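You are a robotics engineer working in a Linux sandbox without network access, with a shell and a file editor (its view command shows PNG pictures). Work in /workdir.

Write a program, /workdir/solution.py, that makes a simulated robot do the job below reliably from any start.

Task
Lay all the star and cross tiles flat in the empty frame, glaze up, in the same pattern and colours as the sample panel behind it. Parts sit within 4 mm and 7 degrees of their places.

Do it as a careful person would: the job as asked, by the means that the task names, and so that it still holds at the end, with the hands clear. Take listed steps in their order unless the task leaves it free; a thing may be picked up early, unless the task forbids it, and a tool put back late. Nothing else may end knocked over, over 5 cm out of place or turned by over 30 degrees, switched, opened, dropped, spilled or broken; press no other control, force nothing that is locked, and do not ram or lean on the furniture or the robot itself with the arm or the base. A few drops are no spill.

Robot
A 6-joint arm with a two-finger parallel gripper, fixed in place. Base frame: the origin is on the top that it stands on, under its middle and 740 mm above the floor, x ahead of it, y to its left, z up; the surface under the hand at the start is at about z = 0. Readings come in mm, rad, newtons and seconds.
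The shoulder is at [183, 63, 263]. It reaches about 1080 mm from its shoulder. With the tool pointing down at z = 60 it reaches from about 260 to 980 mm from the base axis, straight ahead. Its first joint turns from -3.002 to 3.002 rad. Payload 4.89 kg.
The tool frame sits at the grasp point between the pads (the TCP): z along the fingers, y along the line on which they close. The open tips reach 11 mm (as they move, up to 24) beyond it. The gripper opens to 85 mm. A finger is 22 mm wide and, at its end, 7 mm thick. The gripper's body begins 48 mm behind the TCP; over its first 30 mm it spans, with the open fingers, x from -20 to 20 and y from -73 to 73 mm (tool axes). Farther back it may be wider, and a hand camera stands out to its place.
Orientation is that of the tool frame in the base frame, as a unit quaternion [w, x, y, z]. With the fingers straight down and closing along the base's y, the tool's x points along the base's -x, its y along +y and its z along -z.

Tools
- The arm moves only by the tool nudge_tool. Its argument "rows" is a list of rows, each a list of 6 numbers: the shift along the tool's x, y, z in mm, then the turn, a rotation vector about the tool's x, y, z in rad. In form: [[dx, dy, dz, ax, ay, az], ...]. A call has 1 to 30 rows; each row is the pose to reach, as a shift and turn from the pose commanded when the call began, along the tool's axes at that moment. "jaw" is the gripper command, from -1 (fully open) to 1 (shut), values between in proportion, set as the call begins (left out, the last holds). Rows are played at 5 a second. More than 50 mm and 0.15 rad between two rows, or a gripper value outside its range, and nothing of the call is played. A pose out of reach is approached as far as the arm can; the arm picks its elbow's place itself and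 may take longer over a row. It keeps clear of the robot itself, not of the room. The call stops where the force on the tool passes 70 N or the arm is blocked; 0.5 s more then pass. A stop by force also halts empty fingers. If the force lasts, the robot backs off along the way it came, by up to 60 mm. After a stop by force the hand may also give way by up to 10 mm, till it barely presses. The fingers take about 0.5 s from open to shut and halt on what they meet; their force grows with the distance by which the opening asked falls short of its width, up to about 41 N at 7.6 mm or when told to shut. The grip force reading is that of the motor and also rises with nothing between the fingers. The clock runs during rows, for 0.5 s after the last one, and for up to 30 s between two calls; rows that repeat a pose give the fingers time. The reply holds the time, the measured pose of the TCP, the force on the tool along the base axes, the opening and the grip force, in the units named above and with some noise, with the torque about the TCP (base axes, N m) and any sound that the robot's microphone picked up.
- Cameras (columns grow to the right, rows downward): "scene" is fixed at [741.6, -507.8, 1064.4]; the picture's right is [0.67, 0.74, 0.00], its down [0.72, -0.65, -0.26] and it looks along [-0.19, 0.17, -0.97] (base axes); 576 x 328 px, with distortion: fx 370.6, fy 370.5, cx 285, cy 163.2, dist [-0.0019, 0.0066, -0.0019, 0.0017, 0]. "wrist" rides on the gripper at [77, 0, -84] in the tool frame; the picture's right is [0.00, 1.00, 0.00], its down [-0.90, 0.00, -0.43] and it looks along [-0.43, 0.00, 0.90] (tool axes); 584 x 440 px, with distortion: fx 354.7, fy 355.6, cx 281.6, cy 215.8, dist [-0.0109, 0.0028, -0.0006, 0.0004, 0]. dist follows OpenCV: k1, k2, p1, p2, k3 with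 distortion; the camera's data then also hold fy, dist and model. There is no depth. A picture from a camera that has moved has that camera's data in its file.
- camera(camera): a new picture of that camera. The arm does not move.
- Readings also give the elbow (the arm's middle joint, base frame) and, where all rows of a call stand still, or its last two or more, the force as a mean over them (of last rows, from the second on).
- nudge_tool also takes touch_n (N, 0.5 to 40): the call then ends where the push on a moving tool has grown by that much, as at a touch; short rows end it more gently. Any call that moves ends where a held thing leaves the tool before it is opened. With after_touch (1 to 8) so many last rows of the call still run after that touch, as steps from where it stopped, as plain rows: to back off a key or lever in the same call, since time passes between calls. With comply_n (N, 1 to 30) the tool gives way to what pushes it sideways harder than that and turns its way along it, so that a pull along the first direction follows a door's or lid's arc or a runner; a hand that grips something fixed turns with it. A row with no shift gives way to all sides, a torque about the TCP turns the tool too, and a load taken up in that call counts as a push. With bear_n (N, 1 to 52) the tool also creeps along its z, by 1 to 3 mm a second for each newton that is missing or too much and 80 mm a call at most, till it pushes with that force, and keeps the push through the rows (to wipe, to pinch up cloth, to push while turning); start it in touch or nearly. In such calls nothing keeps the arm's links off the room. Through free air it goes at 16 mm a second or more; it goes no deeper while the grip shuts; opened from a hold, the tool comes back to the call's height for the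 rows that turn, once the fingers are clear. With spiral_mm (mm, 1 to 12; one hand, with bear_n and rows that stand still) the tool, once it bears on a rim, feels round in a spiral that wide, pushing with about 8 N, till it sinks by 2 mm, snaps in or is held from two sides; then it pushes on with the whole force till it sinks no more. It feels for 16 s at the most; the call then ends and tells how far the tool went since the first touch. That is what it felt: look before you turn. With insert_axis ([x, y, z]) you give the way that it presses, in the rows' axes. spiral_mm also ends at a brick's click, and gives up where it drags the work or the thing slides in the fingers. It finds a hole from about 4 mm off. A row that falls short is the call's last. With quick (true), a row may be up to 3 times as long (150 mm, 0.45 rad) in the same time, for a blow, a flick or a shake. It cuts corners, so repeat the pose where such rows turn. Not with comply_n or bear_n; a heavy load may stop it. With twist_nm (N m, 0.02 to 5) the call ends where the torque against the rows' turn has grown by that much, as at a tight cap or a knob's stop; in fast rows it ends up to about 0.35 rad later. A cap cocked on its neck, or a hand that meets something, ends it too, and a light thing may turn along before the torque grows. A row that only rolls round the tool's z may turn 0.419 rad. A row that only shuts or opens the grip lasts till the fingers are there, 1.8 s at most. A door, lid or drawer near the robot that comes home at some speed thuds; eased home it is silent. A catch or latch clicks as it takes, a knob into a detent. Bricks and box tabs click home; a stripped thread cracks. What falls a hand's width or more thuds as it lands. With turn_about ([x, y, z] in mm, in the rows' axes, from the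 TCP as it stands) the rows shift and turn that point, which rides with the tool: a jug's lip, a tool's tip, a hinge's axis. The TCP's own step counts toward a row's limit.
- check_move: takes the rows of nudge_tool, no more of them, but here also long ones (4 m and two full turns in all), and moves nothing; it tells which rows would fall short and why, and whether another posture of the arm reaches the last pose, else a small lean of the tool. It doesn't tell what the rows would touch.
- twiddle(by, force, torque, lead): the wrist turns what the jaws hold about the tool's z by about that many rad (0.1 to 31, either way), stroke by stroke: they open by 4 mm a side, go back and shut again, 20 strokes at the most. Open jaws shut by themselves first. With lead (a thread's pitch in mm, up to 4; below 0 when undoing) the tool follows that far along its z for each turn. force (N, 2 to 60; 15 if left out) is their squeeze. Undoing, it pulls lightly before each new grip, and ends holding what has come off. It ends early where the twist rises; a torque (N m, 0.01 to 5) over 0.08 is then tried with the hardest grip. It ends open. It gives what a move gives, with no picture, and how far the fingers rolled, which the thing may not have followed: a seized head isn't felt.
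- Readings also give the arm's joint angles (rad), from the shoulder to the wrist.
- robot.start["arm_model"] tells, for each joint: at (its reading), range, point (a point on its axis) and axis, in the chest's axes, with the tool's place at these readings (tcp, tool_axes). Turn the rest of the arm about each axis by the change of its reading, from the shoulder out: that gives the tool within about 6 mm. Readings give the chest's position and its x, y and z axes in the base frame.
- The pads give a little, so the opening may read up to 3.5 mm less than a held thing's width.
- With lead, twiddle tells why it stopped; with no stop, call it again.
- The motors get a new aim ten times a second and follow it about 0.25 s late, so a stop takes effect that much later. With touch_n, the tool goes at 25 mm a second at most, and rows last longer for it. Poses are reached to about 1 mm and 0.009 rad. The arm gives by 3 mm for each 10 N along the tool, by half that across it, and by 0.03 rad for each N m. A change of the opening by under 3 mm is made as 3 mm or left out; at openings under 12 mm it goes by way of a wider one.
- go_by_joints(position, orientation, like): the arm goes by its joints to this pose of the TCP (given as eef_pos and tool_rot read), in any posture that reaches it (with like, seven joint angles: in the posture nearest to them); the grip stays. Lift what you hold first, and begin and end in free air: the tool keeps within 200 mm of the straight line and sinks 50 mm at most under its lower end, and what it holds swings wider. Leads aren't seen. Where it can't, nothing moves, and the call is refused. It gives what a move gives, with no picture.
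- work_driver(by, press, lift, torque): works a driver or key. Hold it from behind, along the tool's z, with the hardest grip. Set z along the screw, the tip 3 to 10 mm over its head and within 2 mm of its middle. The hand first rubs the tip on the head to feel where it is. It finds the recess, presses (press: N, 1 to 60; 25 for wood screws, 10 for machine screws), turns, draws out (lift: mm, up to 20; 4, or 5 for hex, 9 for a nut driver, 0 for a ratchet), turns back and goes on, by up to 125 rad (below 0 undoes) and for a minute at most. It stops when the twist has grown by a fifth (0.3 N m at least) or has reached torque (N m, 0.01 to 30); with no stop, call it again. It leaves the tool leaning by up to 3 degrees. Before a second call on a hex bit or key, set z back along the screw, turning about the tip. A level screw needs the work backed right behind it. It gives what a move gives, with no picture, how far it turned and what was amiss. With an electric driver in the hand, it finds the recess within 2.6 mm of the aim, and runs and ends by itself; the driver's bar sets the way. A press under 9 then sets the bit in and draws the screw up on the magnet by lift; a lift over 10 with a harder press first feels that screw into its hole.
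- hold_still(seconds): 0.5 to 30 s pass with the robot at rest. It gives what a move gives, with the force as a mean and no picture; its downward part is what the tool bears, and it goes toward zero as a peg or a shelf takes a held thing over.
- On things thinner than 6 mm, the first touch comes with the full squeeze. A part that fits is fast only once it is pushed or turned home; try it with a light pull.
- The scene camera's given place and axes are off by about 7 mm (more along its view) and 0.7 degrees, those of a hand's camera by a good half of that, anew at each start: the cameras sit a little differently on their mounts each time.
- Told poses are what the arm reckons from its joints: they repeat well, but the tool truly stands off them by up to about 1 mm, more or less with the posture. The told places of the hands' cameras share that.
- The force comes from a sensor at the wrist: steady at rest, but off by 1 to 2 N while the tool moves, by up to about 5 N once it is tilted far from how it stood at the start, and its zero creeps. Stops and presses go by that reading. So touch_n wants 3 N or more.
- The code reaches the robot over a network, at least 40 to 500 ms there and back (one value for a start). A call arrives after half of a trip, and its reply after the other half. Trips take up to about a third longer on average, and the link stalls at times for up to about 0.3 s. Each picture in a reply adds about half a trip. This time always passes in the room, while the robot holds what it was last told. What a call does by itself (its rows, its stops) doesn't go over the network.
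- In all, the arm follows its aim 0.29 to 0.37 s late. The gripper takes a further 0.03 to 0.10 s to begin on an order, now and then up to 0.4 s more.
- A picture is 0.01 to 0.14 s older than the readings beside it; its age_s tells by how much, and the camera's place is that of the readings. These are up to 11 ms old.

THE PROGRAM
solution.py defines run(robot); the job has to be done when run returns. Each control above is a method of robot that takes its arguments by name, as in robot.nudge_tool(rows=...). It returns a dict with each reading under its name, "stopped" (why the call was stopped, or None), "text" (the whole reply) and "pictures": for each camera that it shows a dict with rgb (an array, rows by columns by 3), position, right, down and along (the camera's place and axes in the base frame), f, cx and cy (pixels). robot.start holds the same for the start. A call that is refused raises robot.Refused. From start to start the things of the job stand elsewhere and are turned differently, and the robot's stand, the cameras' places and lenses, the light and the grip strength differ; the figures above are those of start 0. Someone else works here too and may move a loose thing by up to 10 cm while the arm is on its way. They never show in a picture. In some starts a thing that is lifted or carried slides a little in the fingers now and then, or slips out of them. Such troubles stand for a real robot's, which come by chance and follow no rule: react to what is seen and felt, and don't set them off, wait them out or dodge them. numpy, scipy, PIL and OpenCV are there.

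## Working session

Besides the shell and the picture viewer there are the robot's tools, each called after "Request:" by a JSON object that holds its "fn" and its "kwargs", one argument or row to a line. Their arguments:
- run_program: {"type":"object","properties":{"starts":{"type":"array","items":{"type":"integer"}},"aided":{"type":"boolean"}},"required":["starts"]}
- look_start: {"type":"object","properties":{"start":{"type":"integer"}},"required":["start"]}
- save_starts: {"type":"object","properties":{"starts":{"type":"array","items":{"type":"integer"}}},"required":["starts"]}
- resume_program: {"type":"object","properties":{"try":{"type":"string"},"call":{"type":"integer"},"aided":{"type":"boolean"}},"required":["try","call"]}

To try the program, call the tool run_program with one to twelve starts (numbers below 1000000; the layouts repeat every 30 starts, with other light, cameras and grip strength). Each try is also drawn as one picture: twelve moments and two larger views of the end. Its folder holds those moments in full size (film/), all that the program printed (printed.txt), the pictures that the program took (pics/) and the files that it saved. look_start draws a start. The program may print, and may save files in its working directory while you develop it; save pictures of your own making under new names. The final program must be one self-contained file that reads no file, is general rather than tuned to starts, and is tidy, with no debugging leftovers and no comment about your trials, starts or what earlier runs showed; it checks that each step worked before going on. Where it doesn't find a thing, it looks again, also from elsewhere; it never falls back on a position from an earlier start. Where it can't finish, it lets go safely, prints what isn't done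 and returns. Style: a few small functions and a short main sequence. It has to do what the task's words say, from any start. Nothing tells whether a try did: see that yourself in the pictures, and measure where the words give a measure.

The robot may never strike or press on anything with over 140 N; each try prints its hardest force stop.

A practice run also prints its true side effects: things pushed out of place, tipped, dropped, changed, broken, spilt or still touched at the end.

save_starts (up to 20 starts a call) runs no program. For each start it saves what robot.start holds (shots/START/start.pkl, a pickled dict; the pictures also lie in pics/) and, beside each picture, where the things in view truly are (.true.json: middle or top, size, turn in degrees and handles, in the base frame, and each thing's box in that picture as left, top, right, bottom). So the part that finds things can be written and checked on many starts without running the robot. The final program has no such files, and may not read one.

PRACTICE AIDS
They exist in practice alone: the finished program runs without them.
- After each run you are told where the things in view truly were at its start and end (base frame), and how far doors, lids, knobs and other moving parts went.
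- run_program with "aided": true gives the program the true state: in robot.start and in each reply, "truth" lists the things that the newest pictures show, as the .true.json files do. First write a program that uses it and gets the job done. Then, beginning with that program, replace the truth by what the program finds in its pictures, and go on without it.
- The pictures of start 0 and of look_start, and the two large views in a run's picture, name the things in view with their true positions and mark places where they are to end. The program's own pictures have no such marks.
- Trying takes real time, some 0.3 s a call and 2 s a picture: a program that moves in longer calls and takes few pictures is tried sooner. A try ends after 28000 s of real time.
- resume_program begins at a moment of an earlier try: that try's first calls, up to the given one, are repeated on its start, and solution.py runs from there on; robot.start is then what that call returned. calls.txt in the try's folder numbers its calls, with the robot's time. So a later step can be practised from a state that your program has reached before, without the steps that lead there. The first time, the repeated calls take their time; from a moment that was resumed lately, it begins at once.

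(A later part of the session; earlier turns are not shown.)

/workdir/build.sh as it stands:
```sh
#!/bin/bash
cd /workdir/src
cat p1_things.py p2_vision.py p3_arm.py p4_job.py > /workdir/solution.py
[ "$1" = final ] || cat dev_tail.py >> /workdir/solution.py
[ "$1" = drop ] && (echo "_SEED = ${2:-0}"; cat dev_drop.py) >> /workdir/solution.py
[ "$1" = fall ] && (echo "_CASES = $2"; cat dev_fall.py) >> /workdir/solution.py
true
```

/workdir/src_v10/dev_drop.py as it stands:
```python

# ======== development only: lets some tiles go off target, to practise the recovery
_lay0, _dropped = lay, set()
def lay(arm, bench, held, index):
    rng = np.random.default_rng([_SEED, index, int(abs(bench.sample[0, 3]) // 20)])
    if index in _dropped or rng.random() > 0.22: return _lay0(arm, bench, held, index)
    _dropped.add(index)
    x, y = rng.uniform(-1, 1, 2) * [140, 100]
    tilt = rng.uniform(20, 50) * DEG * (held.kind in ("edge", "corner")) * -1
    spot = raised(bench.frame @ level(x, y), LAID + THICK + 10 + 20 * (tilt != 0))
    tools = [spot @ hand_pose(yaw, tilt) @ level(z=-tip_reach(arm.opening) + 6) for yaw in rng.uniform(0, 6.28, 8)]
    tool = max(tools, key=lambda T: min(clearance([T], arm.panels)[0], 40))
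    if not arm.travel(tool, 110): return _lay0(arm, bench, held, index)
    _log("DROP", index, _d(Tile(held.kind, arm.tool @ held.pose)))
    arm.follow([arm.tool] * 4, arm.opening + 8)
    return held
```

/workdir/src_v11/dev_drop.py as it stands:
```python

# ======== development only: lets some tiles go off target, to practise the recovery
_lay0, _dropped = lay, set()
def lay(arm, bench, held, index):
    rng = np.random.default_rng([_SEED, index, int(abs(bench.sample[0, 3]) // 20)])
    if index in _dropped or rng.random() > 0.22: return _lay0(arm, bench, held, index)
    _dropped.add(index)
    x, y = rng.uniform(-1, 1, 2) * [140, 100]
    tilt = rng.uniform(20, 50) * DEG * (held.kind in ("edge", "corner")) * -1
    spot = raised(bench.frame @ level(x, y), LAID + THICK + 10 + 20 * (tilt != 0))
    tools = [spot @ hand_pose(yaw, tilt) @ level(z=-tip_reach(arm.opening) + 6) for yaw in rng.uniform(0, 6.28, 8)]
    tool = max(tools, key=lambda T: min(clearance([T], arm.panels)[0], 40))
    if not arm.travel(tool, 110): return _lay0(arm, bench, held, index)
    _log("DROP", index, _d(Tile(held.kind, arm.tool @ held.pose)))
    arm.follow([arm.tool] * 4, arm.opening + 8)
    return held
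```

```bash
cd /workdir && cp my/solution_final_v11.py solution.py; cat runs/047_start15/log.txt
```

```text
[5 966s] FALLEN corner@@[119.7 648.6  16.6] low8.1 tip92 down41 n-156 -> corner@@[115.6 647.9   6.3] low0.0 tip90 down45 n-156
[5 966s]   CAN TOPPLE True
[5 966s]   TOPPLE False 0 [199.6 699.2  91.1]
[5 966s]   grasp FAILED [199.6 699.2  91.1]
[5 966s]   MOVE_STANDING False 0 [199.6 699.2  91.1]
[5 966s]   WAYS OUT 13 [array([32.,  0.,  0.])]
[11 1001s] STOP stopped in row 7: the force on the tool changed by as much as was asked; the commanded pose now lies on the ro [115.6, 626.0, 29.2] [0.0, -1.2, -0.7] 0.0
[13 1004s]   SWEEP_OUT True 0 [115.6 625.5  79.2]
[15 1005s] LOOK_FOR [115.6 625.5  79.2] {'corner': 1} -> {} ['corner@@[119.1 655.2  12.5] low3.7 tip91 down40 n-159']
[19 1017s] FALLEN corner@@[119.1 655.2  12.5] low3.7 tip91 down40 n-159 -> corner@@[117.5 655.6   6.3] low0.0 tip90 down45 n-161
[19 1017s]   CAN TOPPLE True
[19 1017s]   grasp FAILED [155.  652.6 125.3]
[19 1017s]   MOVE_STANDING False 1 [155.  652.6 125.3]
[19 1017s]   WAYS OUT 13 [array([32.,  0.,  0.])]
[24 1046s] STOP stopped in row 9: the force on the tool changed by as much as was asked; the commanded pose now lies on the ro [121.5, 640.4, 29.4] [0.6, -0.9, -0.5] 0.0
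[26 1049s]   SWEEP_OUT True 1 [121.6 640.3  78.1]
[28 1050s] LOOK_FOR [121.6 640.3  78.1] {'corner': 1} -> {} ['corner@@[119.3 668.8  13.2] low5.6 tip92 down43 n-159']
[32 1062s] FALLEN corner@@[119.3 668.8  13.2] low5.6 tip92 down43 n-159 -> corner@@[118.  669.3   6.3] low0.0 tip90 down45 n-161
[32 1062s]   CAN TOPPLE True
[32 1062s]   TOPPLE False 0 [154.9 665.4 125.6]
[32 1062s]   grasp FAILED [154.9 665.4 125.6]
[32 1062s]   MOVE_STANDING False 0 [154.9 665.4 125.6]
[32 1062s]   WAYS OUT 13 [array([32.,  0.,  0.])]
[37 1093s] STOP stopped in row 11: the force on the tool changed by as much as was asked; the commanded pose now lies on the r [118.2, 663.2, 29.2] [-0.3, -0.1, -0.6] 0.0
[39 1096s]   SWEEP_OUT True 0 [117.9 663.5  78.9]
[41 1098s] LOOK_FOR [117.9 663.5  78.9] {'corner': 1} -> {} ['corner@@[125.9 691.7  12.8] low6.1 tip91 down46 n-172']
[45 1108s] FALLEN corner@@[125.9 691.7  12.8] low6.1 tip91 down46 n-172 -> corner@@[124.  692.8   6.3] low0.0 tip90 down45 n-173
[45 1108s]   CAN TOPPLE True
[45 1108s]   TOPPLE False 0 [162.8 689.7 125.9]
[45 1108s]   grasp FAILED [162.8 689.7 125.9]
[45 1108s]   MOVE_STANDING False 0 [162.8 689.7 125.9]
[45 1108s]   WAYS OUT 11 [array([11.6,  3.1,  0. ])]
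[50 1137s] STOP stopped in row 8: the force on the tool changed by as much as was asked; the commanded pose now lies on the ro [124.6, 674.0, 28.7] [-0.5, -0.7, -0.1] 0.0
[52 1139s]   SWEEP_OUT True 0 [124.  673.7  78.8]
[54 1141s] LOOK_FOR [124.  673.7  78.8] {'corner': 1} -> {} ['corner@@[127.1 703.   21.8] low7.6 tip91 down27 n-171']
[58 1151s] FALLEN corner@@[127.1 703.   21.8] low7.6 tip91 down27 n-171 -> corner@@[124.2 702.6   6.3] low0.0 tip90 down45 n-173
[58 1151s]   CAN TOPPLE True
[64 1181s]   TOPPLE True 0 [142.4 704.4  95.7]
[66 1183s] LOOK_FOR [142.4 704.4  95.7] {'corner': 1} -> {} ['corner@[160.  706.6  14. ] y142.9 s0.0']
[70 1193s] CLOSE edge@[428.9 562.6  29.3] y-20.9 s43.1 -> edge@[428.5 562.3  27.3] y-20.4 s42.1
[70 1193s]   WAYS OUT 12 [array([20.,  0.,  0.])]
[76 1206s]   SLID edge@[428.5 562.3  27.3] y-20.4 s42.1
[82 1213s] LOOK_FOR [459.4 592.2  72.6] {'edge': 1} -> {} ['edge@[427.7 558.1  28.2] y-18.5 s46.1']
[82 1213s] edge@[428.9 562.6  29.3] y-20.9 s43.1 -> 7 OPEN 
[86 1218s] CLOSE edge@[427.7 558.1  28.2] y-18.5 s46.1 -> edge@[427.6 558.6  27.6] y-18.5 s46.0
[86 1218s]   grasp FAILED [470.3 568.9 140.5]
[86 1218s]   NEIGHBOUR False edge@[427.6 558.6  27.6] y-18.5 s46.0
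[86 1218s]   WAYS OUT 12 [array([20.,  0.,  0.])]
[92 1233s]   SWEEP_OUT True 1 [409.  569.6 107.6]
[94 1234s] LOOK_FOR [409.  569.6 107.6] {'edge': 1} -> {} ['edge@[441.3 555.   14. ] y-10.7 s0.0']
[94 1234s] edge@[427.7 558.1  28.2] y-18.5 s46.1 -> 7 OPEN 
[94 1234s] ODD LEFT [] {}
[94 1234s] real 289 cpu 135
```

```bash
cd /workdir && cp -r src src_v13 && ./build.sh drop 3
```

```text
(no output)
```

Request:
{"fn": "run_program", "kwargs": {
  "starts": [0,15,3,9,12,18,22,25]
}}

```text
start 0: the program ran to its end; ended at 1489 s after 577 calls; force stops 0; side effects: none; picture: runs/048_start0/film.png
truly, at the start (base frame, mm): tile frame middle [542.0, -233.0, 13.0], turned 0.0 degrees; corner tile middle [417.0, -47.0, 7.0], turned -16.0 degrees; corner tile middle [498.0, -92.0, 7.0], turned 12.0 degrees; corner tile middle [571.0, -81.0, 7.0], turned 14.0 degrees; corner tile middle [634.0, -82.0, 7.0], turned -7.0 degrees; edge tile middle [754.0, -231.0, 7.0], turned -10.0 degrees; edge tile middle [743.0, -134.0, 7.0], turned -5.0 degrees; edge tile middle [732.0, -27.0, 7.0], turned 9.0 degrees; edge tile middle [851.0, -218.0, 7.0], turned 17.0 degrees; edge tile middle [900.0, -132.0, 7.0], turned 11.0 degrees; edge tile middle [849.0, -48.0, 7.0], turned -74.0 degrees; white star tile middle [187.0, -188.0, 7.0], turned -3.0 degrees; yellow star tile middle [328.0, -373.0, 7.0], turned -11.0 degrees; blue star tile middle [314.0, -84.0, 7.0], turned 9.0 degrees; blue star tile middle [187.0, -334.0, 7.0], turned -7.0 degrees; yellow star tile middle [201.0, -49.0, 7.0], turned -9.0 degrees
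truly, at the end (base frame, mm): tile frame middle [542.0, -233.0, 13.0], turned 0.0 degrees; corner tile middle [442.0, -173.0, 23.0], turned -90.0 degrees; corner tile middle [642.0, -293.0, 23.0], turned 91.0 degrees; corner tile middle [441.0, -295.0, 23.0], turned 0.0 degrees; corner tile middle [642.0, -172.0, 23.0], turned -180.0 degrees; edge tile middle [442.0, -234.0, 23.0], turned -90.0 degrees; edge tile middle [502.0, -293.0, 23.0], turned 0.0 degrees; edge tile middle [501.0, -173.0, 23.0], turned -179.0 degrees; edge tile middle [582.0, -293.0, 23.0], turned 0.0 degrees; edge tile middle [641.0, -232.0, 23.0], turned 91.0 degrees; edge tile middle [581.0, -173.0, 23.0], turned -180.0 degrees; white star tile middle [462.0, -275.0, 23.0], turned 45.0 degrees; yellow star tile middle [540.0, -192.0, 23.0], turned 1.0 degrees; blue star tile middle [622.0, -272.0, 23.0], turned 0.0 degrees; blue star tile middle [462.0, -194.0, 23.0], turned 45.0 degrees; yellow star tile middle [541.0, -273.0, 23.0], turned 0.0 degrees
All tiles lie in the frame as in the sample.

start 15: the program ran to its end; ended at 588 s after 366 calls; force stops 0; side effects: none; picture: runs/048_start15/film.png
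truly, at the start (base frame, mm): tile frame middle [305.0, 528.0, 13.0], turned 93.0 degrees; corner tile middle [156.0, 403.0, 7.0], turned 104.0 degrees; corner tile middle [158.0, 487.0, 7.0], turned 98.0 degrees; corner tile middle [154.0, 570.0, 7.0], turned 107.0 degrees; corner tile middle [136.0, 677.0, 7.0], turned 98.0 degrees; edge tile middle [354.0, 757.0, 7.0], turned 96.0 degrees; edge tile middle [288.0, 727.0, 7.0], turned 90.0 degrees; edge tile middle [197.0, 742.0, 7.0], turned 85.0 degrees; edge tile middle [297.0, 905.0, 7.0], turned 91.0 degrees; edge tile middle [216.0, 849.0, 7.0], turned 74.0 degrees; edge tile middle [54.0, 794.0, 7.0], turned 72.0 degrees; white star tile middle [294.0, 187.0, 7.0], turned 90.0 degrees; yellow star tile middle [503.0, 362.0, 7.0], turned 81.0 degrees; blue star tile middle [179.0, 316.0, 7.0], turned 88.0 degrees; blue star tile middle [425.0, 170.0, 7.0], turned 66.0 degrees; yellow star tile middle [191.0, 164.0, 7.0], turned 106.0 degrees
truly, at the end (base frame, mm): tile frame middle [305.0, 528.0, 13.0], turned 93.0 degrees; corner tile middle [239.0, 626.0, 23.0], turned -86.0 degrees; corner tile middle [361.0, 631.0, 23.0], turned -176.0 degrees; corner tile middle [373.0, 431.0, 23.0], turned 93.0 degrees; corner tile middle [250.0, 424.0, 23.0], turned 3.0 degrees; edge tile middle [369.0, 492.0, 23.0], turned 93.0 degrees; edge tile middle [312.0, 428.0, 23.0], turned 4.0 degrees; edge tile middle [249.0, 484.0, 23.0], turned -86.0 degrees; edge tile middle [300.0, 628.0, 23.0], turned -177.0 degrees; edge tile middle [364.0, 571.0, 23.0], turned 93.0 degrees; edge tile middle [243.0, 564.0, 23.0], turned -87.0 degrees; white star tile middle [351.0, 450.0, 23.0], turned 139.0 degrees; yellow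 star tile middle [265.0, 525.0, 23.0], turned 93.0 degrees; blue star tile middle [340.0, 608.0, 23.0], turned 93.0 degrees; blue star tile middle [271.0, 445.0, 23.0], turned 93.0 degrees; yellow star tile middle [346.0, 530.0, 23.0], turned 138.0 degrees
All tiles lie in the frame as in the sample.

start 3: the program ran to its end; ended at 1235 s after 574 calls; force stops 0; side effects: none; picture: runs/048_start3/film.png
truly, at the start (base frame, mm): tile frame middle [527.0, 227.0, 13.0], turned 4.0 degrees; corner tile middle [407.0, 394.0, 7.0], turned -43.0 degrees; corner tile middle [483.0, 374.0, 7.0], turned -9.0 degrees; corner tile middle [579.0, 390.0, 7.0], turned 133.0 degrees; corner tile middle [666.0, 407.0, 7.0], turned 10.0 degrees; edge tile middle [765.0, 170.0, 7.0], turned -177.0 degrees; edge tile middle [732.0, 274.0, 7.0], turned 11.0 degrees; edge tile middle [745.0, 356.0, 7.0], turned -7.0 degrees; edge tile middle [836.0, 268.0, 7.0], turned -4.0 degrees; edge tile middle [897.0, 336.0, 7.0], turned -3.0 degrees; edge tile middle [831.0, 502.0, 7.0], turned -5.0 degrees; yellow star tile middle [317.0, 135.0, 7.0], turned -15.0 degrees; yellow star tile middle [180.0, 421.0, 7.0], turned -1.0 degrees; white star tile middle [315.0, 260.0, 7.0], turned 11.0 degrees; cross tile middle [635.0, 46.0, 7.0], turned 34.0 degrees; cross tile middle [782.0, 69.0, 7.0], turned 21.0 degrees
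truly, at the end (base frame, mm): tile frame middle [527.0, 227.0, 13.0], turned 4.0 degrees; corner tile middle [422.0, 281.0, 23.0], turned -87.0 degrees; corner tile middle [632.0, 173.0, 23.0], turned 93.0 degrees; corner tile middle [431.0, 161.0, 23.0], turned 3.0 degrees; corner tile middle [623.0, 294.0, 23.0], turned -176.0 degrees; edge tile middle [563.0, 290.0, 23.0], turned -176.0 degrees; edge tile middle [427.0, 221.0, 23.0], turned -87.0 degrees; edge tile middle [491.0, 164.0, 23.0], turned 3.0 degrees; edge tile middle [483.0, 286.0, 23.0], turned -177.0 degrees; edge tile middle [571.0, 170.0, 23.0], turned 3.0 degrees; edge tile middle [627.0, 233.0, 23.0], turned 93.0 degrees; white star tile middle [450.0, 182.0, 23.0], turned 3.0 degrees; yellow star tile middle [531.0, 189.0, 23.0], turned -86.0 degrees; blue star tile middle [610.0, 192.0, 23.0], turned 4.0 degrees; blue star tile middle [445.0, 261.0, 23.0], turned 4.0 degrees; yellow star tile middle [525.0, 267.0, 23.0], turned -41.0 degrees
All tiles lie in the frame as in the sample.

start 9: the program ran to its end; ended at 948 s after 460 calls; force stops 0; side effects: none; picture: runs/048_start9/film.png
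truly, at the start (base frame, mm): tile frame middle [184.0, 566.0, 13.0], turned 45.0 degrees; corner tile middle [9.0, 603.0, 7.0], turned 41.0 degrees; corner tile middle [28.0, 677.0, 7.0], turned 24.0 degrees; corner tile middle [107.0, 682.0, 7.0], turned 37.0 degrees; corner tile middle [113.0, 762.0, 7.0], turned 55.0 degrees; edge tile middle [344.0, 715.0, 7.0], turned 25.0 degrees; edge tile middle [279.0, 795.0, 7.0], turned 57.0 degrees; edge tile middle [184.0, 817.0, 7.0], turned 41.0 degrees; edge tile middle [431.0, 823.0, 7.0], turned 75.0 degrees; edge tile middle [351.0, 874.0, 7.0], turned 37.0 degrees; edge tile middle [208.0, 974.0, 7.0], turned 27.0 degrees; white star tile middle [-73.0, 354.0, 7.0], turned 49.0 degrees; yellow star tile middle [103.0, 356.0, 7.0], turned 38.0 degrees; blue star tile middle [-80.0, 526.0, 7.0], turned 55.0 degrees; blue star tile middle [1.0, 270.0, 7.0], turned 30.0 degrees; yellow star tile middle [-193.0, 573.0, 7.0], turned 105.0 degrees
truly, at the end (base frame, mm): tile frame middle [184.0, 566.0, 13.0], turned 45.0 degrees; corner tile middle [298.0, 595.0, 23.0], turned 135.0 degrees; corner tile middle [214.0, 679.0, 23.0], turned -133.0 degrees; corner tile middle [156.0, 451.0, 23.0], turned 46.0 degrees; corner tile middle [71.0, 538.0, 23.0], turned -45.0 degrees; edge tile middle [114.0, 495.0, 23.0], turned -45.0 degrees; edge tile middle [200.0, 495.0, 23.0], turned 45.0 degrees; edge tile middle [113.0, 580.0, 23.0], turned -135.0 degrees; edge tile middle [170.0, 637.0, 23.0], turned -135.0 degrees; edge tile middle [256.0, 553.0, 23.0], turned 45.0 degrees; edge tile middle [255.0, 637.0, 23.0], turned 135.0 degrees; white star tile middle [156.0, 482.0, 23.0], turned 0.0 degrees; yellow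 star tile middle [156.0, 594.0, 23.0], turned 45.0 degrees; blue star tile middle [270.0, 596.0, 23.0], turned 0.0 degrees; blue star tile middle [101.0, 538.0, 23.0], turned 45.0 degrees; yellow star tile middle [213.0, 538.0, 23.0], turned 45.0 degrees
All tiles lie in the frame as in the sample.

start 12: the program ran to its end; ended at 703 s after 436 calls; force stops 0; side effects: none; picture: runs/048_start12/film.png
truly, at the start (base frame, mm): tile frame middle [356.0, 524.0, 13.0], turned 95.0 degrees; corner tile middle [146.0, 428.0, 7.0], turned -57.0 degrees; corner tile middle [167.0, 489.0, 7.0], turned 96.0 degrees; corner tile middle [174.0, 567.0, 7.0], turned -146.0 degrees; corner tile middle [209.0, 671.0, 7.0], turned 77.0 degrees; edge tile middle [291.0, 747.0, 7.0], turned -57.0 degrees; edge tile middle [207.0, 764.0, 7.0], turned 87.0 degrees; edge tile middle [145.0, 713.0, 7.0], turned 99.0 degrees; edge tile middle [362.0, 858.0, 7.0], turned 84.0 degrees; edge tile middle [243.0, 888.0, 7.0], turned 113.0 degrees; edge tile middle [10.0, 754.0, 7.0], turned 79.0 degrees; white star tile middle [294.0, 188.0, 7.0], turned 99.0 degrees; yellow star tile middle [435.0, 308.0, 7.0], turned 99.0 degrees; blue star tile middle [164.0, 320.0, 7.0], turned 113.0 degrees; blue star tile middle [415.0, 165.0, 7.0], turned 63.0 degrees; yellow star tile middle [145.0, 169.0, 7.0], turned 118.0 degrees
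truly, at the end (base frame, mm): tile frame middle [356.0, 524.0, 13.0], turned 95.0 degrees; corner tile middle [287.0, 618.0, 23.0], turned -85.0 degrees; corner tile middle [407.0, 629.0, 23.0], turned -175.0 degrees; corner tile middle [306.0, 417.0, 23.0], turned 5.0 degrees; corner tile middle [425.0, 429.0, 23.0], turned 94.0 degrees; edge tile middle [366.0, 423.0, 23.0], turned 5.0 degrees; edge tile middle [419.0, 489.0, 23.0], turned 95.0 degrees; edge tile middle [301.0, 479.0, 23.0], turned -85.0 degrees; edge tile middle [413.0, 568.0, 23.0], turned 95.0 degrees; edge tile middle [293.0, 558.0, 23.0], turned -85.0 degrees; edge tile middle [347.0, 622.0, 23.0], turned -175.0 degrees; white star tile middle [403.0, 447.0, 23.0], turned 140.0 degrees; yellow star tile middle [316.0, 519.0, 23.0], turned 140.0 degrees; blue star tile middle [389.0, 607.0, 23.0], turned 95.0 degrees; blue star tile middle [324.0, 440.0, 23.0], turned 95.0 degrees; yellow star tile middle [396.0, 527.0, 23.0], turned 140.0 degrees
All tiles lie in the frame as in the sample.

start 18: the program ran to its end; ended at 709 s after 387 calls; force stops 0; side effects: none; picture: runs/048_start18/film.png
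truly, at the start (base frame, mm): tile frame middle [192.0, 553.0, 13.0], turned 44.0 degrees; corner tile middle [-2.0, 588.0, 7.0], turned 71.0 degrees; corner tile middle [27.0, 655.0, 7.0], turned 49.0 degrees; corner tile middle [107.0, 684.0, 7.0], turned -108.0 degrees; corner tile middle [152.0, 752.0, 7.0], turned -15.0 degrees; edge tile middle [301.0, 748.0, 7.0], turned 39.0 degrees; edge tile middle [248.0, 783.0, 7.0], turned 44.0 degrees; edge tile middle [166.0, 892.0, 7.0], turned 37.0 degrees; edge tile middle [434.0, 806.0, 7.0], turned -147.0 degrees; edge tile middle [352.0, 834.0, 7.0], turned 28.0 degrees; edge tile middle [283.0, 945.0, 7.0], turned -125.0 degrees; white star tile middle [-74.0, 364.0, 7.0], turned 53.0 degrees; yellow star tile middle [87.0, 353.0, 7.0], turned 26.0 degrees; blue star tile middle [-75.0, 527.0, 7.0], turned 67.0 degrees; blue star tile middle [11.0, 277.0, 7.0], turned 53.0 degrees; yellow star tile middle [-200.0, 432.0, 7.0], turned 29.0 degrees
truly, at the end (base frame, mm): tile frame middle [192.0, 553.0, 13.0], turned 44.0 degrees; corner tile middle [305.0, 579.0, 23.0], turned 134.0 degrees; corner tile middle [223.0, 666.0, 23.0], turned -137.0 degrees; corner tile middle [160.0, 440.0, 23.0], turned 43.0 degrees; corner tile middle [76.0, 528.0, 23.0], turned -46.0 degrees; edge tile middle [119.0, 484.0, 23.0], turned -46.0 degrees; edge tile middle [121.0, 569.0, 23.0], turned -136.0 degrees; edge tile middle [261.0, 538.0, 23.0], turned 44.0 degrees; edge tile middle [179.0, 623.0, 23.0], turned -137.0 degrees; edge tile middle [203.0, 483.0, 23.0], turned 44.0 degrees; edge tile middle [263.0, 623.0, 23.0], turned 134.0 degrees; white star tile middle [161.0, 469.0, 23.0], turned 44.0 degrees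; yellow star tile middle [164.0, 582.0, 23.0], turned 43.0 degrees; blue star tile middle [276.0, 580.0, 23.0], turned 44.0 degrees; blue star tile middle [105.0, 526.0, 23.0], turned 44.0 degrees; yellow star tile middle [219.0, 525.0, 23.0], turned -1.0 degrees
All tiles lie in the frame as in the sample.

start 22: the program ran to its end; ended at 1155 s after 504 calls; force stops 0; side effects: none; picture: runs/048_start22/film.png
truly, at the start (base frame, mm): tile frame middle [534.0, 252.0, 13.0], turned -1.0 degrees; corner tile middle [416.0, 430.0, 7.0], turned -18.0 degrees; corner tile middle [490.0, 407.0, 7.0], turned -157.0 degrees; corner tile middle [563.0, 470.0, 7.0], turned -10.0 degrees; corner tile middle [645.0, 423.0, 7.0], turned 112.0 degrees; edge tile middle [744.0, 314.0, 7.0], turned 15.0 degrees; edge tile middle [742.0, 392.0, 7.0], turned -2.0 degrees; edge tile middle [740.0, 478.0, 7.0], turned -26.0 degrees; edge tile middle [873.0, 241.0, 7.0], turned 38.0 degrees; edge tile middle [900.0, 327.0, 7.0], turned -7.0 degrees; edge tile middle [868.0, 468.0, 7.0], turned -34.0 degrees; white star tile middle [205.0, 310.0, 7.0], turned 8.0 degrees; yellow star tile middle [327.0, 152.0, 7.0], turned -3.0 degrees; blue star tile middle [319.0, 438.0, 7.0], turned 16.0 degrees; blue star tile middle [230.0, 128.0, 7.0], turned -3.0 degrees; yellow star tile middle [198.0, 434.0, 7.0], turned 46.0 degrees
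truly, at the end (base frame, mm): tile frame middle [534.0, 252.0, 13.0], turned -1.0 degrees; corner tile middle [636.0, 310.0, 23.0], turned 179.0 degrees; corner tile middle [633.0, 189.0, 23.0], turned 90.0 degrees; corner tile middle [432.0, 193.0, 23.0], turned -1.0 degrees; corner tile middle [435.0, 314.0, 23.0], turned -91.0 degrees; edge tile middle [434.0, 254.0, 23.0], turned -91.0 degrees; edge tile middle [494.0, 192.0, 23.0], turned -1.0 degrees; edge tile middle [497.0, 313.0, 23.0], turned 179.0 degrees; edge tile middle [576.0, 312.0, 23.0], turned 179.0 degrees; edge tile middle [573.0, 191.0, 23.0], turned -1.0 degrees; edge tile middle [633.0, 251.0, 23.0], turned 90.0 degrees; white star tile middle [454.0, 213.0, 23.0], turned 89.0 degrees; yellow star tile middle [537.0, 292.0, 23.0], turned -136.0 degrees; blue star tile middle [614.0, 210.0, 23.0], turned -1.0 degrees; blue star tile middle [454.0, 292.0, 23.0], turned -1.0 degrees; yellow star tile middle [533.0, 211.0, 23.0], turned -1.0 degrees
All tiles lie in the frame as in the sample.

start 25: the program ran to its end; ended at 630 s after 363 calls; force stops 0; side effects: none; picture: runs/048_start25/film.png
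truly, at the start (base frame, mm): tile frame middle [210.0, 536.0, 13.0], turned 47.0 degrees; corner tile middle [-22.0, 625.0, 7.0], turned -58.0 degrees; corner tile middle [33.0, 652.0, 7.0], turned 41.0 degrees; corner tile middle [122.0, 679.0, 7.0], turned -21.0 degrees; corner tile middle [157.0, 743.0, 7.0], turned 55.0 degrees; edge tile middle [291.0, 744.0, 7.0], turned 49.0 degrees; edge tile middle [257.0, 798.0, 7.0], turned 49.0 degrees; edge tile middle [206.0, 855.0, 7.0], turned 42.0 degrees; edge tile middle [390.0, 813.0, 7.0], turned 47.0 degrees; edge tile middle [345.0, 856.0, 7.0], turned 46.0 degrees; edge tile middle [291.0, 918.0, 7.0], turned 39.0 degrees; white star tile middle [-71.0, 360.0, 7.0], turned 57.0 degrees; yellow star tile middle [91.0, 352.0, 7.0], turned 31.0 degrees; blue star tile middle [-73.0, 536.0, 7.0], turned 31.0 degrees; blue star tile middle [-9.0, 261.0, 7.0], turned 44.0 degrees; yellow star tile middle [-202.0, 444.0, 7.0], turned 87.0 degrees
truly, at the end (base frame, mm): tile frame middle [210.0, 536.0, 13.0], turned 47.0 degrees; corner tile middle [233.0, 650.0, 23.0], turned -133.0 degrees; corner tile middle [322.0, 568.0, 23.0], turned 137.0 degrees; corner tile middle [185.0, 421.0, 23.0], turned 47.0 degrees; corner tile middle [97.0, 503.0, 23.0], turned -45.0 degrees; edge tile middle [141.0, 462.0, 23.0], turned -43.0 degrees; edge tile middle [138.0, 548.0, 23.0], turned -132.0 degrees; edge tile middle [226.0, 466.0, 23.0], turned 47.0 degrees; edge tile middle [280.0, 524.0, 23.0], turned 47.0 degrees; edge tile middle [194.0, 606.0, 23.0], turned -133.0 degrees; edge tile middle [278.0, 609.0, 23.0], turned 137.0 degrees; white star tile middle [184.0, 450.0, 23.0], turned 47.0 degrees;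 yellow star tile middle [180.0, 563.0, 23.0], turned 47.0 degrees; blue star tile middle [293.0, 568.0, 23.0], turned 2.0 degrees; blue star tile middle [125.0, 504.0, 23.0], turned 47.0 degrees; yellow star tile middle [238.0, 508.0, 23.0], turned 47.0 degrees
All tiles lie in the frame as in the sample.
```

```bash
cd /workdir && cp my/solution_final_v11.py solution.py; for d in runs/048_*; do echo $d; tail -2 $d/log.txt | cut -c1-200; grep -c DROP $d/log.txt; done
```

```text
runs/048_start0
[577 1487s] inspect 18 0:0.9/0.4 1:1.0/0.3 2:0.4/0.2 3:0.9/0.1 4:0.9/0.1 5:0.9/0.2 6:0.8/0.4 7:1.3/0.1 8:0.8/0.1 9:1.2/0.1 10:1.6/0.0 11:0.9/0.3 12:0.9/0.0 13:0.6/0.3 14:0.4/0.4 15:0.3/0.2 16:2.6/0.3 
[577 1487s] real 1177 cpu 234
7
runs/048_start12
[436 703s] inspect 18 0:1.5/0.5 1:0.8/0.2 2:0.9/0.2 3:1.1/0.1 4:1.4/0.3 5:1.6/0.5 6:1.1/0.1 7:1.3/0.1 8:0.2/0.1 9:1.3/0.1 10:0.4/0.1 11:1.2/0.5 12:1.0/0.0 13:0.7/0.0 14:0.5/0.0 15:0.5/0.0 16:1.3/0.0 1
[436 703s] real 570 cpu 35
2
runs/048_start15
[366 588s] inspect 18 0:1.2/0.8 1:1.1/0.5 2:0.7/0.0 3:0.4/0.1 4:0.7/0.2 5:1.5/0.1 6:0.7/0.0 7:0.6/0.0 8:1.1/0.3 9:0.9/0.5 10:1.6/0.1 11:1.2/0.2 12:1.3/0.1 13:1.1/0.1 14:2.2/0.2 15:1.2/0.0 16:0.9/0.2 1
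[366 588s] real 479 cpu 28
2
runs/048_start18
[387 708s] inspect 18 0:1.1/0.6 1:0.9/0.1 2:1.5/0.6 3:0.9/0.0 4:1.3/0.4 5:1.3/0.0 6:0.5/0.3 7:1.5/0.6 8:0.5/0.4 9:0.4/0.1 10:0.2/0.1 11:0.7/0.3 12:0.8/0.1 13:0.8/0.0 14:1.3/0.1 15:1.1/0.3 16:0.3/0.3 1
[387 708s] real 561 cpu 40
2
runs/048_start22
[504 1154s] inspect 18 0:0.7/0.0 1:0.8/0.6 2:1.0/0.0 3:0.5/0.5 4:1.3/0.4 5:0.9/0.7 6:1.3/1.0 7:0.4/0.5 8:2.0/0.4 9:0.6/0.1 10:0.1/0.7 11:0.1/0.3 12:0.8/0.0 13:1.0/0.1 14:0.8/0.1 15:1.2/0.1 16:1.4/0.2 
[504 1154s] real 949 cpu 177
7
runs/048_start25
[363 630s] inspect 18 0:0.7/0.5 1:0.1/0.0 2:1.4/0.2 3:0.6/2.0 4:1.1/0.3 5:1.7/0.4 6:0.3/0.1 7:0.8/0.3 8:0.3/0.2 9:0.8/0.4 10:0.7/0.4 11:0.3/0.1 12:1.0/0.1 13:1.4/0.2 14:0.5/0.4 15:1.1/0.1 16:0.3/0.1 1
[363 630s] real 526 cpu 56
2
runs/048_start3
[574 1234s] inspect 18 0:0.5/0.3 1:0.7/0.0 2:0.7/0.2 3:0.8/0.2 4:0.7/0.5 5:0.4/0.4 6:0.5/0.6 7:0.5/0.4 8:0.8/0.5 9:0.7/0.1 10:0.2/0.2 11:0.5/0.2 12:0.4/0.1 13:2.3/0.1 14:0.2/0.3 15:0.8/0.2 16:0.5/0.1 
[574 1234s] real 1056 cpu 216
7
runs/048_start9
[460 948s] inspect 18 0:0.7/0.7 1:1.1/0.4 2:1.4/1.7 3:0.8/0.5 4:1.6/0.1 5:0.8/0.6 6:0.6/0.1 7:0.6/0.2 8:0.7/0.4 9:0.7/0.1 10:0.8/0.1 11:0.4/0.1 12:1.1/0.2 13:1.0/0.2 14:1.8/0.3 15:1.6/0.2 16:0.6/0.2 1
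[460 948s] real 826 cpu 181
2
```

```bash
cd /workdir && for d in runs/048_*; do echo "== $d"; grep -E "SWEEP|TOPPLE |MOVE_STANDING|NEIGHBOUR|SLID|FAILED|-> None|STOP" $d/log.txt | grep -v "CAN TOPPLE" | sed 's/the force on the tool changed.*ro \?\[/touch [/' | cut -c1-130; done; ./build.sh drop 4
```

```text
== runs/048_start0
[101 271s]   MOVE_STANDING True 1 [ 502.9 -432.3  131.5]
[111 315s]   TOPPLE True 0 [ 503.9 -418.1  106.3]
[212 561s] STOP stopped in row 2: the held thing left the tool; the commanded pose is now the measured one [523.5, -95.5, 28.0] [-
[214 566s]   grasp FAILED [523.6 -95.6  78.2]
[220 581s]   grasp FAILED [ 543.  -113.1  116.6]
[220 581s]   grasp FAILED [ 543.  -113.1  116.6]
[220 581s]   NEIGHBOUR False cross@[ 501.7 -233.    30. ] y0.4 s0.0
[225 622s] STOP stopped in row 16: the force on the tool changed by as much as was asked; the commanded pose now lies on the r [56
[227 625s]   SWEEP_OUT True 1 [562.8 -98.8  77.7]
[233 640s]   grasp FAILED [ 590.9 -104.7  118.1]
[238 676s] STOP stopped in row 9: touch [584.8, -112.4, 37.6] [0.1, -0.1, 2.1] 0.0
[241 682s]   SLID edge@[594.7 -90.5  14. ] y156.9 s0.0
[280 847s]   TOPPLE True 0 [ 751.2 -144.4  107.8]
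== runs/048_start12
[278 459s] STOP stopped in row 8: touch [485.3, 433.3, 37.9] [0.7, 0.1, 0.8] 0.0
[281 464s]   SLID edge@[497.8 454.   14. ] y148.1 s0.0
== runs/048_start15
== runs/048_start18
[21 45s] CLOSE corner@[ 28.5 627.7  14. ] y48.4 s0.0 -> None
== runs/048_start22
[104 263s]   TOPPLE True 0 [463.3  68.9 106.8]
[146 397s]   TOPPLE True 0 [545.4  88.6 106.3]
[250 653s]   TOPPLE True 0 [751.9 244.7 107.6]
== runs/048_start25
[201 365s]   TOPPLE True 0 [242.  378.8 123.1]
== runs/048_start3
[71 140s]   TOPPLE False 0 [388.7 287.8 105.8]
[82 188s]   MOVE_STANDING True 0 [417.3  51.1 120.9]
[92 231s]   TOPPLE True 0 [403.8  49.8  95.9]
[163 408s]   TOPPLE True 0 [591.3  16.1 106.3]
[213 496s] CLOSE edge@[764.  189.6  14. ] y-177.7 s0.0 -> None
[301 690s]   TOPPLE True 0 [489.4 360.9 123.3]
[358 838s]   MOVE_STANDING True 1 [729.  369.6 132.8]
[369 881s]   TOPPLE True 0 [723.5 357.3 107.8]
== runs/048_start9
[237 413s]   grasp FAILED [170.8 383.3 118.7]
[241 441s] STOP stopped in row 8: touch [168.7, 387.1, 37.9] [-0.4, -0.1, 1.2] 0.0
[244 448s]   SLID edge@[160.1 368.4  14. ] y-25.6 s0.0
[256 495s]   grasp FAILED [190.2 378.1  78.9]
[269 552s] STOP stopped in row 19: the force on the tool changed by as much as was asked; the commanded pose now lies on the r [34
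[282 598s]   TOPPLE True 0 [336.6 373.1 107.7]
[308 639s] STOP stopped in row 5: the held thing left the tool; the commanded pose is now the measured one [235.4, 872.2, 88.1] [-
[335 744s]   TOPPLE True 0 [381.9 718.2 108.5]
```

Request:
{"fn": "run_program", "kwargs": {
  "starts": [1,6,7,11,14,17,21,24]
}}

```text
start 1: the program ran to its end; ended at 1049 s after 524 calls; force stops 0; side effects: none; picture: runs/049_start1/film.png
truly, at the start (base frame, mm): tile frame middle [567.0, -183.0, 13.0], turned -44.0 degrees; corner tile middle [595.0, -9.0, 7.0], turned -56.0 degrees; corner tile middle [651.0, -52.0, 7.0], turned -40.0 degrees; corner tile middle [725.0, -72.0, 7.0], turned -23.0 degrees; corner tile middle [793.0, -134.0, 7.0], turned -58.0 degrees; edge tile middle [745.0, -302.0, 7.0], turned -42.0 degrees; edge tile middle [786.0, -253.0, 7.0], turned -34.0 degrees; edge tile middle [852.0, -212.0, 7.0], turned -42.0 degrees; edge tile middle [761.0, -440.0, 7.0], turned -32.0 degrees; edge tile middle [860.0, -417.0, 7.0], turned -46.0 degrees; edge tile middle [902.0, -349.0, 7.0], turned -141.0 degrees; white star tile middle [369.0, 67.0, 7.0], turned -42.0 degrees; yellow star tile middle [361.0, -231.0, 7.0], turned -75.0 degrees; blue star tile middle [548.0, 92.0, 7.0], turned -16.0 degrees; blue star tile middle [247.0, -77.0, 7.0], turned -68.0 degrees; yellow star tile middle [425.0, 191.0, 7.0], turned -17.0 degrees
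truly, at the end (base frame, mm): tile frame middle [567.0, -183.0, 13.0], turned -44.0 degrees; corner tile middle [598.0, -295.0, 23.0], turned 46.0 degrees; corner tile middle [537.0, -69.0, 23.0], turned -134.0 degrees; corner tile middle [681.0, -209.0, 23.0], turned 136.0 degrees; corner tile middle [452.0, -155.0, 23.0], turned -42.0 degrees; edge tile middle [496.0, -112.0, 23.0], turned -135.0 degrees; edge tile middle [579.0, -112.0, 23.0], turned 136.0 degrees; edge tile middle [496.0, -198.0, 23.0], turned -44.0 degrees; edge tile middle [637.0, -167.0, 23.0], turned 136.0 degrees; edge tile middle [553.0, -253.0, 23.0], turned -45.0 degrees; edge tile middle [638.0, -254.0, 23.0], turned 44.0 degrees; white star tile middle [482.0, -155.0, 23.0], turned -44.0 degrees; yellow star tile middle [596.0, -153.0, 23.0], turned -44.0 degrees; blue star tile middle [596.0, -266.0, 23.0], turned -44.0 degrees; blue star tile middle [538.0, -98.0, 23.0], turned -44.0 degrees; yellow star tile middle [539.0, -211.0, 23.0], turned -45.0 degrees
All tiles lie in the frame as in the sample.

start 6: the program ran to its end; ended at 3338 s after 1757 calls; force stops 0; side effects: none; picture: runs/049_start6/film.png
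truly, at the start (base frame, mm): tile frame middle [215.0, 541.0, 13.0], turned 51.0 degrees; corner tile middle [-3.0, 616.0, 7.0], turned 41.0 degrees; corner tile middle [69.0, 611.0, 7.0], turned 40.0 degrees; corner tile middle [54.0, 694.0, 7.0], turned 69.0 degrees; corner tile middle [110.0, 775.0, 7.0], turned 39.0 degrees; edge tile middle [339.0, 708.0, 7.0], turned 24.0 degrees; edge tile middle [258.0, 794.0, 7.0], turned 37.0 degrees; edge tile middle [189.0, 838.0, 7.0], turned 31.0 degrees; edge tile middle [413.0, 782.0, 7.0], turned -124.0 degrees; edge tile middle [377.0, 860.0, 7.0], turned 68.0 degrees; edge tile middle [191.0, 955.0, 7.0], turned 28.0 degrees; white star tile middle [-84.0, 352.0, 7.0], turned 49.0 degrees; yellow star tile middle [82.0, 367.0, 7.0], turned -118.0 degrees; blue star tile middle [-104.0, 561.0, 7.0], turned 34.0 degrees; blue star tile middle [127.0, 259.0, 7.0], turned 55.0 degrees; yellow star tile middle [-154.0, 451.0, 7.0], turned 61.0 degrees
truly, at the end (base frame, mm): tile frame middle [215.0, 541.0, 13.0], turned 51.0 degrees; corner tile middle [325.0, 580.0, 23.0], turned 141.0 degrees; corner tile middle [106.0, 502.0, 23.0], turned -40.0 degrees; corner tile middle [233.0, 657.0, 23.0], turned -129.0 degrees; edge tile middle [288.0, 534.0, 23.0], turned 52.0 degrees; edge tile middle [236.0, 472.0, 23.0], turned 51.0 degrees; edge tile middle [278.0, 618.0, 23.0], turned 141.0 degrees; edge tile middle [194.0, 613.0, 23.0], turned -129.0 degrees; yellow star tile middle [246.0, 517.0, 23.0], turned -90.0 degrees; blue star tile middle [136.0, 506.0, 23.0], turned -174.0 degrees; blue star tile middle [297.0, 578.0, 23.0], turned 51.0 degrees; yellow star tile middle [318.0, 729.0, 7.0], turned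 10.0 degrees; white star tile middle [236.0, 629.0, 23.0], turned 51.0 degrees; cross tile middle [240.0, 574.0, 23.0], turned -129.0 degrees; cross tile middle [-38.0, 506.0, 7.0], turned -10.0 degrees
Not done: these tiles aren't in their places: edge, cross, yellow

start 7: the program ran to its end; ended at 1352 s after 600 calls; force stops 0; side effects: none; picture: runs/049_start7/film.png
truly, at the start (base frame, mm): tile frame middle [525.0, -248.0, 13.0], turned 3.0 degrees; corner tile middle [422.0, -75.0, 7.0], turned 0.0 degrees; corner tile middle [487.0, -57.0, 7.0], turned 114.0 degrees; corner tile middle [564.0, -78.0, 7.0], turned -25.0 degrees; corner tile middle [637.0, -74.0, 7.0], turned -2.0 degrees; edge tile middle [756.0, -265.0, 7.0], turned -6.0 degrees; edge tile middle [738.0, -130.0, 7.0], turned -34.0 degrees; edge tile middle [762.0, 12.0, 7.0], turned 26.0 degrees; edge tile middle [868.0, -291.0, 7.0], turned 21.0 degrees; edge tile middle [903.0, -136.0, 7.0], turned 12.0 degrees; edge tile middle [772.0, 87.0, 7.0], turned -8.0 degrees; white star tile middle [176.0, -192.0, 7.0], turned 4.0 degrees; yellow star tile middle [317.0, -320.0, 7.0], turned -18.0 degrees; blue star tile middle [332.0, -73.0, 7.0], turned -7.0 degrees; blue star tile middle [178.0, -300.0, 7.0], turned -12.0 degrees; yellow star tile middle [216.0, -43.0, 7.0], turned 28.0 degrees
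truly, at the end (base frame, mm): tile frame middle [525.0, -248.0, 13.0], turned 3.0 degrees; corner tile middle [629.0, -303.0, 23.0], turned 92.0 degrees; corner tile middle [622.0, -184.0, 23.0], turned -176.0 degrees; corner tile middle [428.0, -314.0, 23.0], turned 2.0 degrees; corner tile middle [422.0, -192.0, 23.0], turned -87.0 degrees; edge tile middle [488.0, -309.0, 23.0], turned 3.0 degrees; edge tile middle [426.0, -253.0, 23.0], turned -88.0 degrees; edge tile middle [569.0, -306.0, 23.0], turned 3.0 degrees; edge tile middle [483.0, -189.0, 23.0], turned -177.0 degrees; edge tile middle [563.0, -185.0, 23.0], turned -178.0 degrees; edge tile middle [625.0, -243.0, 23.0], turned 93.0 degrees; white star tile middle [448.0, -291.0, 23.0], turned 48.0 degrees; yellow star tile middle [524.0, -208.0, 23.0], turned 3.0 degrees; blue star tile middle [607.0, -283.0, 23.0], turned 3.0 degrees; blue star tile middle [444.0, -211.0, 23.0], turned 3.0 degrees; yellow star tile middle [528.0, -288.0, 23.0], turned 138.0 degrees
All tiles lie in the frame as in the sample.

start 11: the program ran to its end; ended at 1136 s after 539 calls; force stops 0; side effects: none; picture: runs/049_start11/film.png
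truly, at the start (base frame, mm): tile frame middle [566.0, -184.0, 13.0], turned -45.0 degrees; corner tile middle [602.0, 26.0, 7.0], turned -27.0 degrees; corner tile middle [642.0, -30.0, 7.0], turned -66.0 degrees; corner tile middle [713.0, -96.0, 7.0], turned -10.0 degrees; corner tile middle [785.0, -136.0, 7.0], turned -54.0 degrees; edge tile middle [722.0, -377.0, 7.0], turned -56.0 degrees; edge tile middle [777.0, -250.0, 7.0], turned -46.0 degrees; edge tile middle [846.0, -193.0, 7.0], turned -12.0 degrees; edge tile middle [850.0, -413.0, 7.0], turned -60.0 degrees; edge tile middle [873.0, -336.0, 7.0], turned 131.0 degrees; edge tile middle [943.0, -252.0, 7.0], turned -9.0 degrees; white star tile middle [342.0, 90.0, 7.0], turned -52.0 degrees; yellow star tile middle [365.0, -268.0, 7.0], turned -28.0 degrees; blue star tile middle [546.0, 96.0, 7.0], turned -26.0 degrees; blue star tile middle [341.0, -55.0, 7.0], turned -49.0 degrees; yellow star tile middle [452.0, 172.0, 7.0], turned -21.0 degrees
truly, at the end (base frame, mm): tile frame middle [566.0, -184.0, 13.0], turned -45.0 degrees; corner tile middle [594.0, -297.0, 23.0], turned 45.0 degrees; corner tile middle [538.0, -71.0, 23.0], turned -137.0 degrees; corner tile middle [679.0, -214.0, 23.0], turned 136.0 degrees; corner tile middle [452.0, -155.0, 23.0], turned -45.0 degrees; edge tile middle [579.0, -114.0, 23.0], turned 135.0 degrees; edge tile middle [495.0, -112.0, 23.0], turned -134.0 degrees; edge tile middle [636.0, -170.0, 23.0], turned 135.0 degrees; edge tile middle [552.0, -254.0, 23.0], turned -45.0 degrees; edge tile middle [495.0, -198.0, 23.0], turned -46.0 degrees; edge tile middle [637.0, -255.0, 23.0], turned 44.0 degrees; white star tile middle [482.0, -156.0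, 23.0], turned -90.0 degrees; yellow star tile middle [594.0, -155.0, 23.0], turned 0.0 degrees; blue star tile middle [538.0, -100.0, 23.0], turned -44.0 degrees; blue star tile middle [595.0, -269.0, 23.0], turned -45.0 degrees; yellow star tile middle [537.0, -212.0, 23.0], turned -45.0 degrees
All tiles lie in the frame as in the sample.

start 14: the program ran to its end; ended at 1149 s after 535 calls; force stops 0; side effects: none; picture: runs/049_start14/film.png
truly, at the start (base frame, mm): tile frame middle [536.0, 219.0, 13.0], turned 1.0 degrees; corner tile middle [408.0, 383.0, 7.0], turned -64.0 degrees; corner tile middle [493.0, 373.0, 7.0], turned 22.0 degrees; corner tile middle [570.0, 399.0, 7.0], turned 17.0 degrees; corner tile middle [658.0, 399.0, 7.0], turned 7.0 degrees; edge tile middle [734.0, 267.0, 7.0], turned -5.0 degrees; edge tile middle [730.0, 337.0, 7.0], turned 0.0 degrees; edge tile middle [758.0, 413.0, 7.0], turned 21.0 degrees; edge tile middle [891.0, 255.0, 7.0], turned -2.0 degrees; edge tile middle [860.0, 331.0, 7.0], turned 159.0 degrees; edge tile middle [868.0, 414.0, 7.0], turned -18.0 degrees; white star tile middle [206.0, 259.0, 7.0], turned -11.0 degrees; yellow star tile middle [317.0, 129.0, 7.0], turned -18.0 degrees; blue star tile middle [315.0, 370.0, 7.0], turned 17.0 degrees; blue star tile middle [197.0, 149.0, 7.0], turned 4.0 degrees; yellow star tile middle [279.0, 481.0, 7.0], turned 22.0 degrees
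truly, at the end (base frame, mm): tile frame middle [536.0, 219.0, 13.0], turned 1.0 degrees; corner tile middle [638.0, 161.0, 23.0], turned 91.0 degrees; corner tile middle [636.0, 281.0, 23.0], turned -179.0 degrees; corner tile middle [438.0, 158.0, 23.0], turned 1.0 degrees; corner tile middle [433.0, 278.0, 23.0], turned -88.0 degrees; edge tile middle [637.0, 220.0, 23.0], turned 90.0 degrees; edge tile middle [436.0, 218.0, 23.0], turned -89.0 degrees; edge tile middle [497.0, 158.0, 23.0], turned 1.0 degrees; edge tile middle [494.0, 278.0, 23.0], turned -179.0 degrees; edge tile middle [578.0, 160.0, 23.0], turned 1.0 degrees; edge tile middle [575.0, 280.0, 23.0], turned -179.0 degrees; white star tile middle [457.0, 179.0, 23.0], turned -44.0 degrees; yellow star tile middle [536.0, 260.0, 23.0], turned 1.0 degrees; blue star tile middle [455.0, 258.0, 23.0], turned 136.0 degrees; blue star tile middle [617.0, 180.0, 23.0], turned 1.0 degrees; yellow star tile middle [537.0, 179.0, 23.0], turned 1.0 degrees
All tiles lie in the frame as in the sample.

start 17: the program ran to its end; ended at 1373 s after 635 calls; force stops 0; side effects: none; picture: runs/049_start17/film.png
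truly, at the start (base frame, mm): tile frame middle [536.0, -261.0, 13.0], turned 0.0 degrees; corner tile middle [410.0, -64.0, 7.0], turned 4.0 degrees; corner tile middle [499.0, -44.0, 7.0], turned 153.0 degrees; corner tile middle [568.0, -55.0, 7.0], turned 8.0 degrees; corner tile middle [566.0, -126.0, 7.0], turned 4.0 degrees; edge tile middle [751.0, -217.0, 7.0], turned 28.0 degrees; edge tile middle [731.0, -114.0, 7.0], turned -6.0 degrees; edge tile middle [723.0, -13.0, 7.0], turned 23.0 degrees; edge tile middle [877.0, -187.0, 7.0], turned 10.0 degrees; edge tile middle [891.0, -119.0, 7.0], turned 1.0 degrees; edge tile middle [905.0, -49.0, 7.0], turned -14.0 degrees; white star tile middle [207.0, -187.0, 7.0], turned -3.0 degrees; yellow star tile middle [323.0, -387.0, 7.0], turned -14.0 degrees; blue star tile middle [314.0, -49.0, 7.0], turned 9.0 degrees; blue star tile middle [177.0, -330.0, 7.0], turned 1.0 degrees; yellow star tile middle [192.0, -64.0, 7.0], turned -1.0 degrees
truly, at the end (base frame, mm): tile frame middle [536.0, -261.0, 13.0], turned 0.0 degrees; corner tile middle [637.0, -200.0, 23.0], turned 180.0 degrees; corner tile middle [637.0, -321.0, 23.0], turned 90.0 degrees; corner tile middle [435.0, -200.0, 23.0], turned -90.0 degrees; corner tile middle [435.0, -321.0, 23.0], turned 0.0 degrees; edge tile middle [436.0, -261.0, 23.0], turned -90.0 degrees; edge tile middle [497.0, -320.0, 23.0], turned 0.0 degrees; edge tile middle [577.0, -321.0, 23.0], turned 0.0 degrees; edge tile middle [495.0, -202.0, 23.0], turned 179.0 degrees; edge tile middle [576.0, -201.0, 23.0], turned 180.0 degrees; edge tile middle [636.0, -261.0, 23.0], turned 90.0 degrees; white star tile middle [456.0, -300.0, 23.0], turned 0.0 degrees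; yellow star tile middle [535.0, -221.0, 23.0], turned 0.0 degrees; blue star tile middle [616.0, -300.0, 23.0], turned 90.0 degrees; blue star tile middle [455.0, -221.0, 23.0], turned 45.0 degrees; yellow star tile middle [537.0, -301.0, 23.0], turned 90.0 degrees
All tiles lie in the frame as in the sample.

start 21: the program ran to its end; ended at 1100 s after 558 calls; force stops 0; side effects: none; picture: runs/049_start21/film.png
truly, at the start (base frame, mm): tile frame middle [522.0, -237.0, 13.0], turned 1.0 degrees; corner tile middle [416.0, -53.0, 7.0], turned 125.0 degrees; corner tile middle [494.0, -91.0, 7.0], turned -106.0 degrees; corner tile middle [581.0, -61.0, 7.0], turned 176.0 degrees; corner tile middle [647.0, -78.0, 7.0], turned -7.0 degrees; edge tile middle [734.0, -197.0, 7.0], turned 27.0 degrees; edge tile middle [754.0, -116.0, 7.0], turned 9.0 degrees; edge tile middle [747.0, -47.0, 7.0], turned 11.0 degrees; edge tile middle [864.0, -283.0, 7.0], turned -13.0 degrees; edge tile middle [864.0, -186.0, 7.0], turned 14.0 degrees; edge tile middle [796.0, 51.0, 7.0], turned 7.0 degrees; white star tile middle [192.0, -190.0, 7.0], turned 7.0 degrees; yellow star tile middle [335.0, -414.0, 7.0], turned -23.0 degrees; blue star tile middle [315.0, -80.0, 7.0], turned 17.0 degrees; blue star tile middle [221.0, -366.0, 7.0], turned 8.0 degrees; yellow star tile middle [198.0, -43.0, 7.0], turned 17.0 degrees
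truly, at the end (base frame, mm): tile frame middle [522.0, -237.0, 13.0], turned 1.0 degrees; corner tile middle [622.0, -298.0, 23.0], turned 91.0 degrees; corner tile middle [622.0, -177.0, 23.0], turned 180.0 degrees; corner tile middle [421.0, -177.0, 23.0], turned -89.0 degrees; corner tile middle [423.0, -298.0, 23.0], turned 1.0 degrees; edge tile middle [562.0, -296.0, 23.0], turned 0.0 degrees; edge tile middle [422.0, -237.0, 23.0], turned -89.0 degrees; edge tile middle [483.0, -297.0, 23.0], turned 1.0 degrees; edge tile middle [481.0, -178.0, 23.0], turned -180.0 degrees; edge tile middle [561.0, -175.0, 23.0], turned 180.0 degrees; edge tile middle [622.0, -236.0, 23.0], turned 90.0 degrees; white star tile middle [443.0, -278.0, 23.0], turned 1.0 degrees; yellow star tile middle [522.0, -197.0, 23.0], turned 1.0 degrees; blue star tile middle [602.0, -276.0, 23.0], turned 0.0 degrees; blue star tile middle [442.0, -198.0, 23.0], turned 45.0 degrees; yellow star tile middle [522.0, -277.0, 23.0], turned 46.0 degrees
All tiles lie in the frame as in the sample.

start 24: the program ran to its end; ended at 1162 s after 549 calls; force stops 0; side effects: none; picture: runs/049_start24/film.png
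truly, at the start (base frame, mm): tile frame middle [527.0, 171.0, 13.0], turned 2.0 degrees; corner tile middle [410.0, 374.0, 7.0], turned -13.0 degrees; corner tile middle [474.0, 410.0, 7.0], turned -2.0 degrees; corner tile middle [519.0, 320.0, 7.0], turned 115.0 degrees; corner tile middle [599.0, 365.0, 7.0], turned 121.0 degrees; edge tile middle [733.0, 246.0, 7.0], turned -7.0 degrees; edge tile middle [759.0, 337.0, 7.0], turned 8.0 degrees; edge tile middle [746.0, 422.0, 7.0], turned -3.0 degrees; edge tile middle [857.0, 269.0, 7.0], turned 3.0 degrees; edge tile middle [906.0, 331.0, 7.0], turned -10.0 degrees; edge tile middle [843.0, 405.0, 7.0], turned -11.0 degrees; white star tile middle [197.0, 255.0, 7.0], turned 6.0 degrees; yellow star tile middle [323.0, 117.0, 7.0], turned -9.0 degrees; blue star tile middle [324.0, 400.0, 7.0], turned 1.0 degrees; blue star tile middle [216.0, 94.0, 7.0], turned -2.0 degrees; yellow star tile middle [205.0, 376.0, 7.0], turned 33.0 degrees
truly, at the end (base frame, mm): 
Not done: these tiles aren't in their places: corner
```

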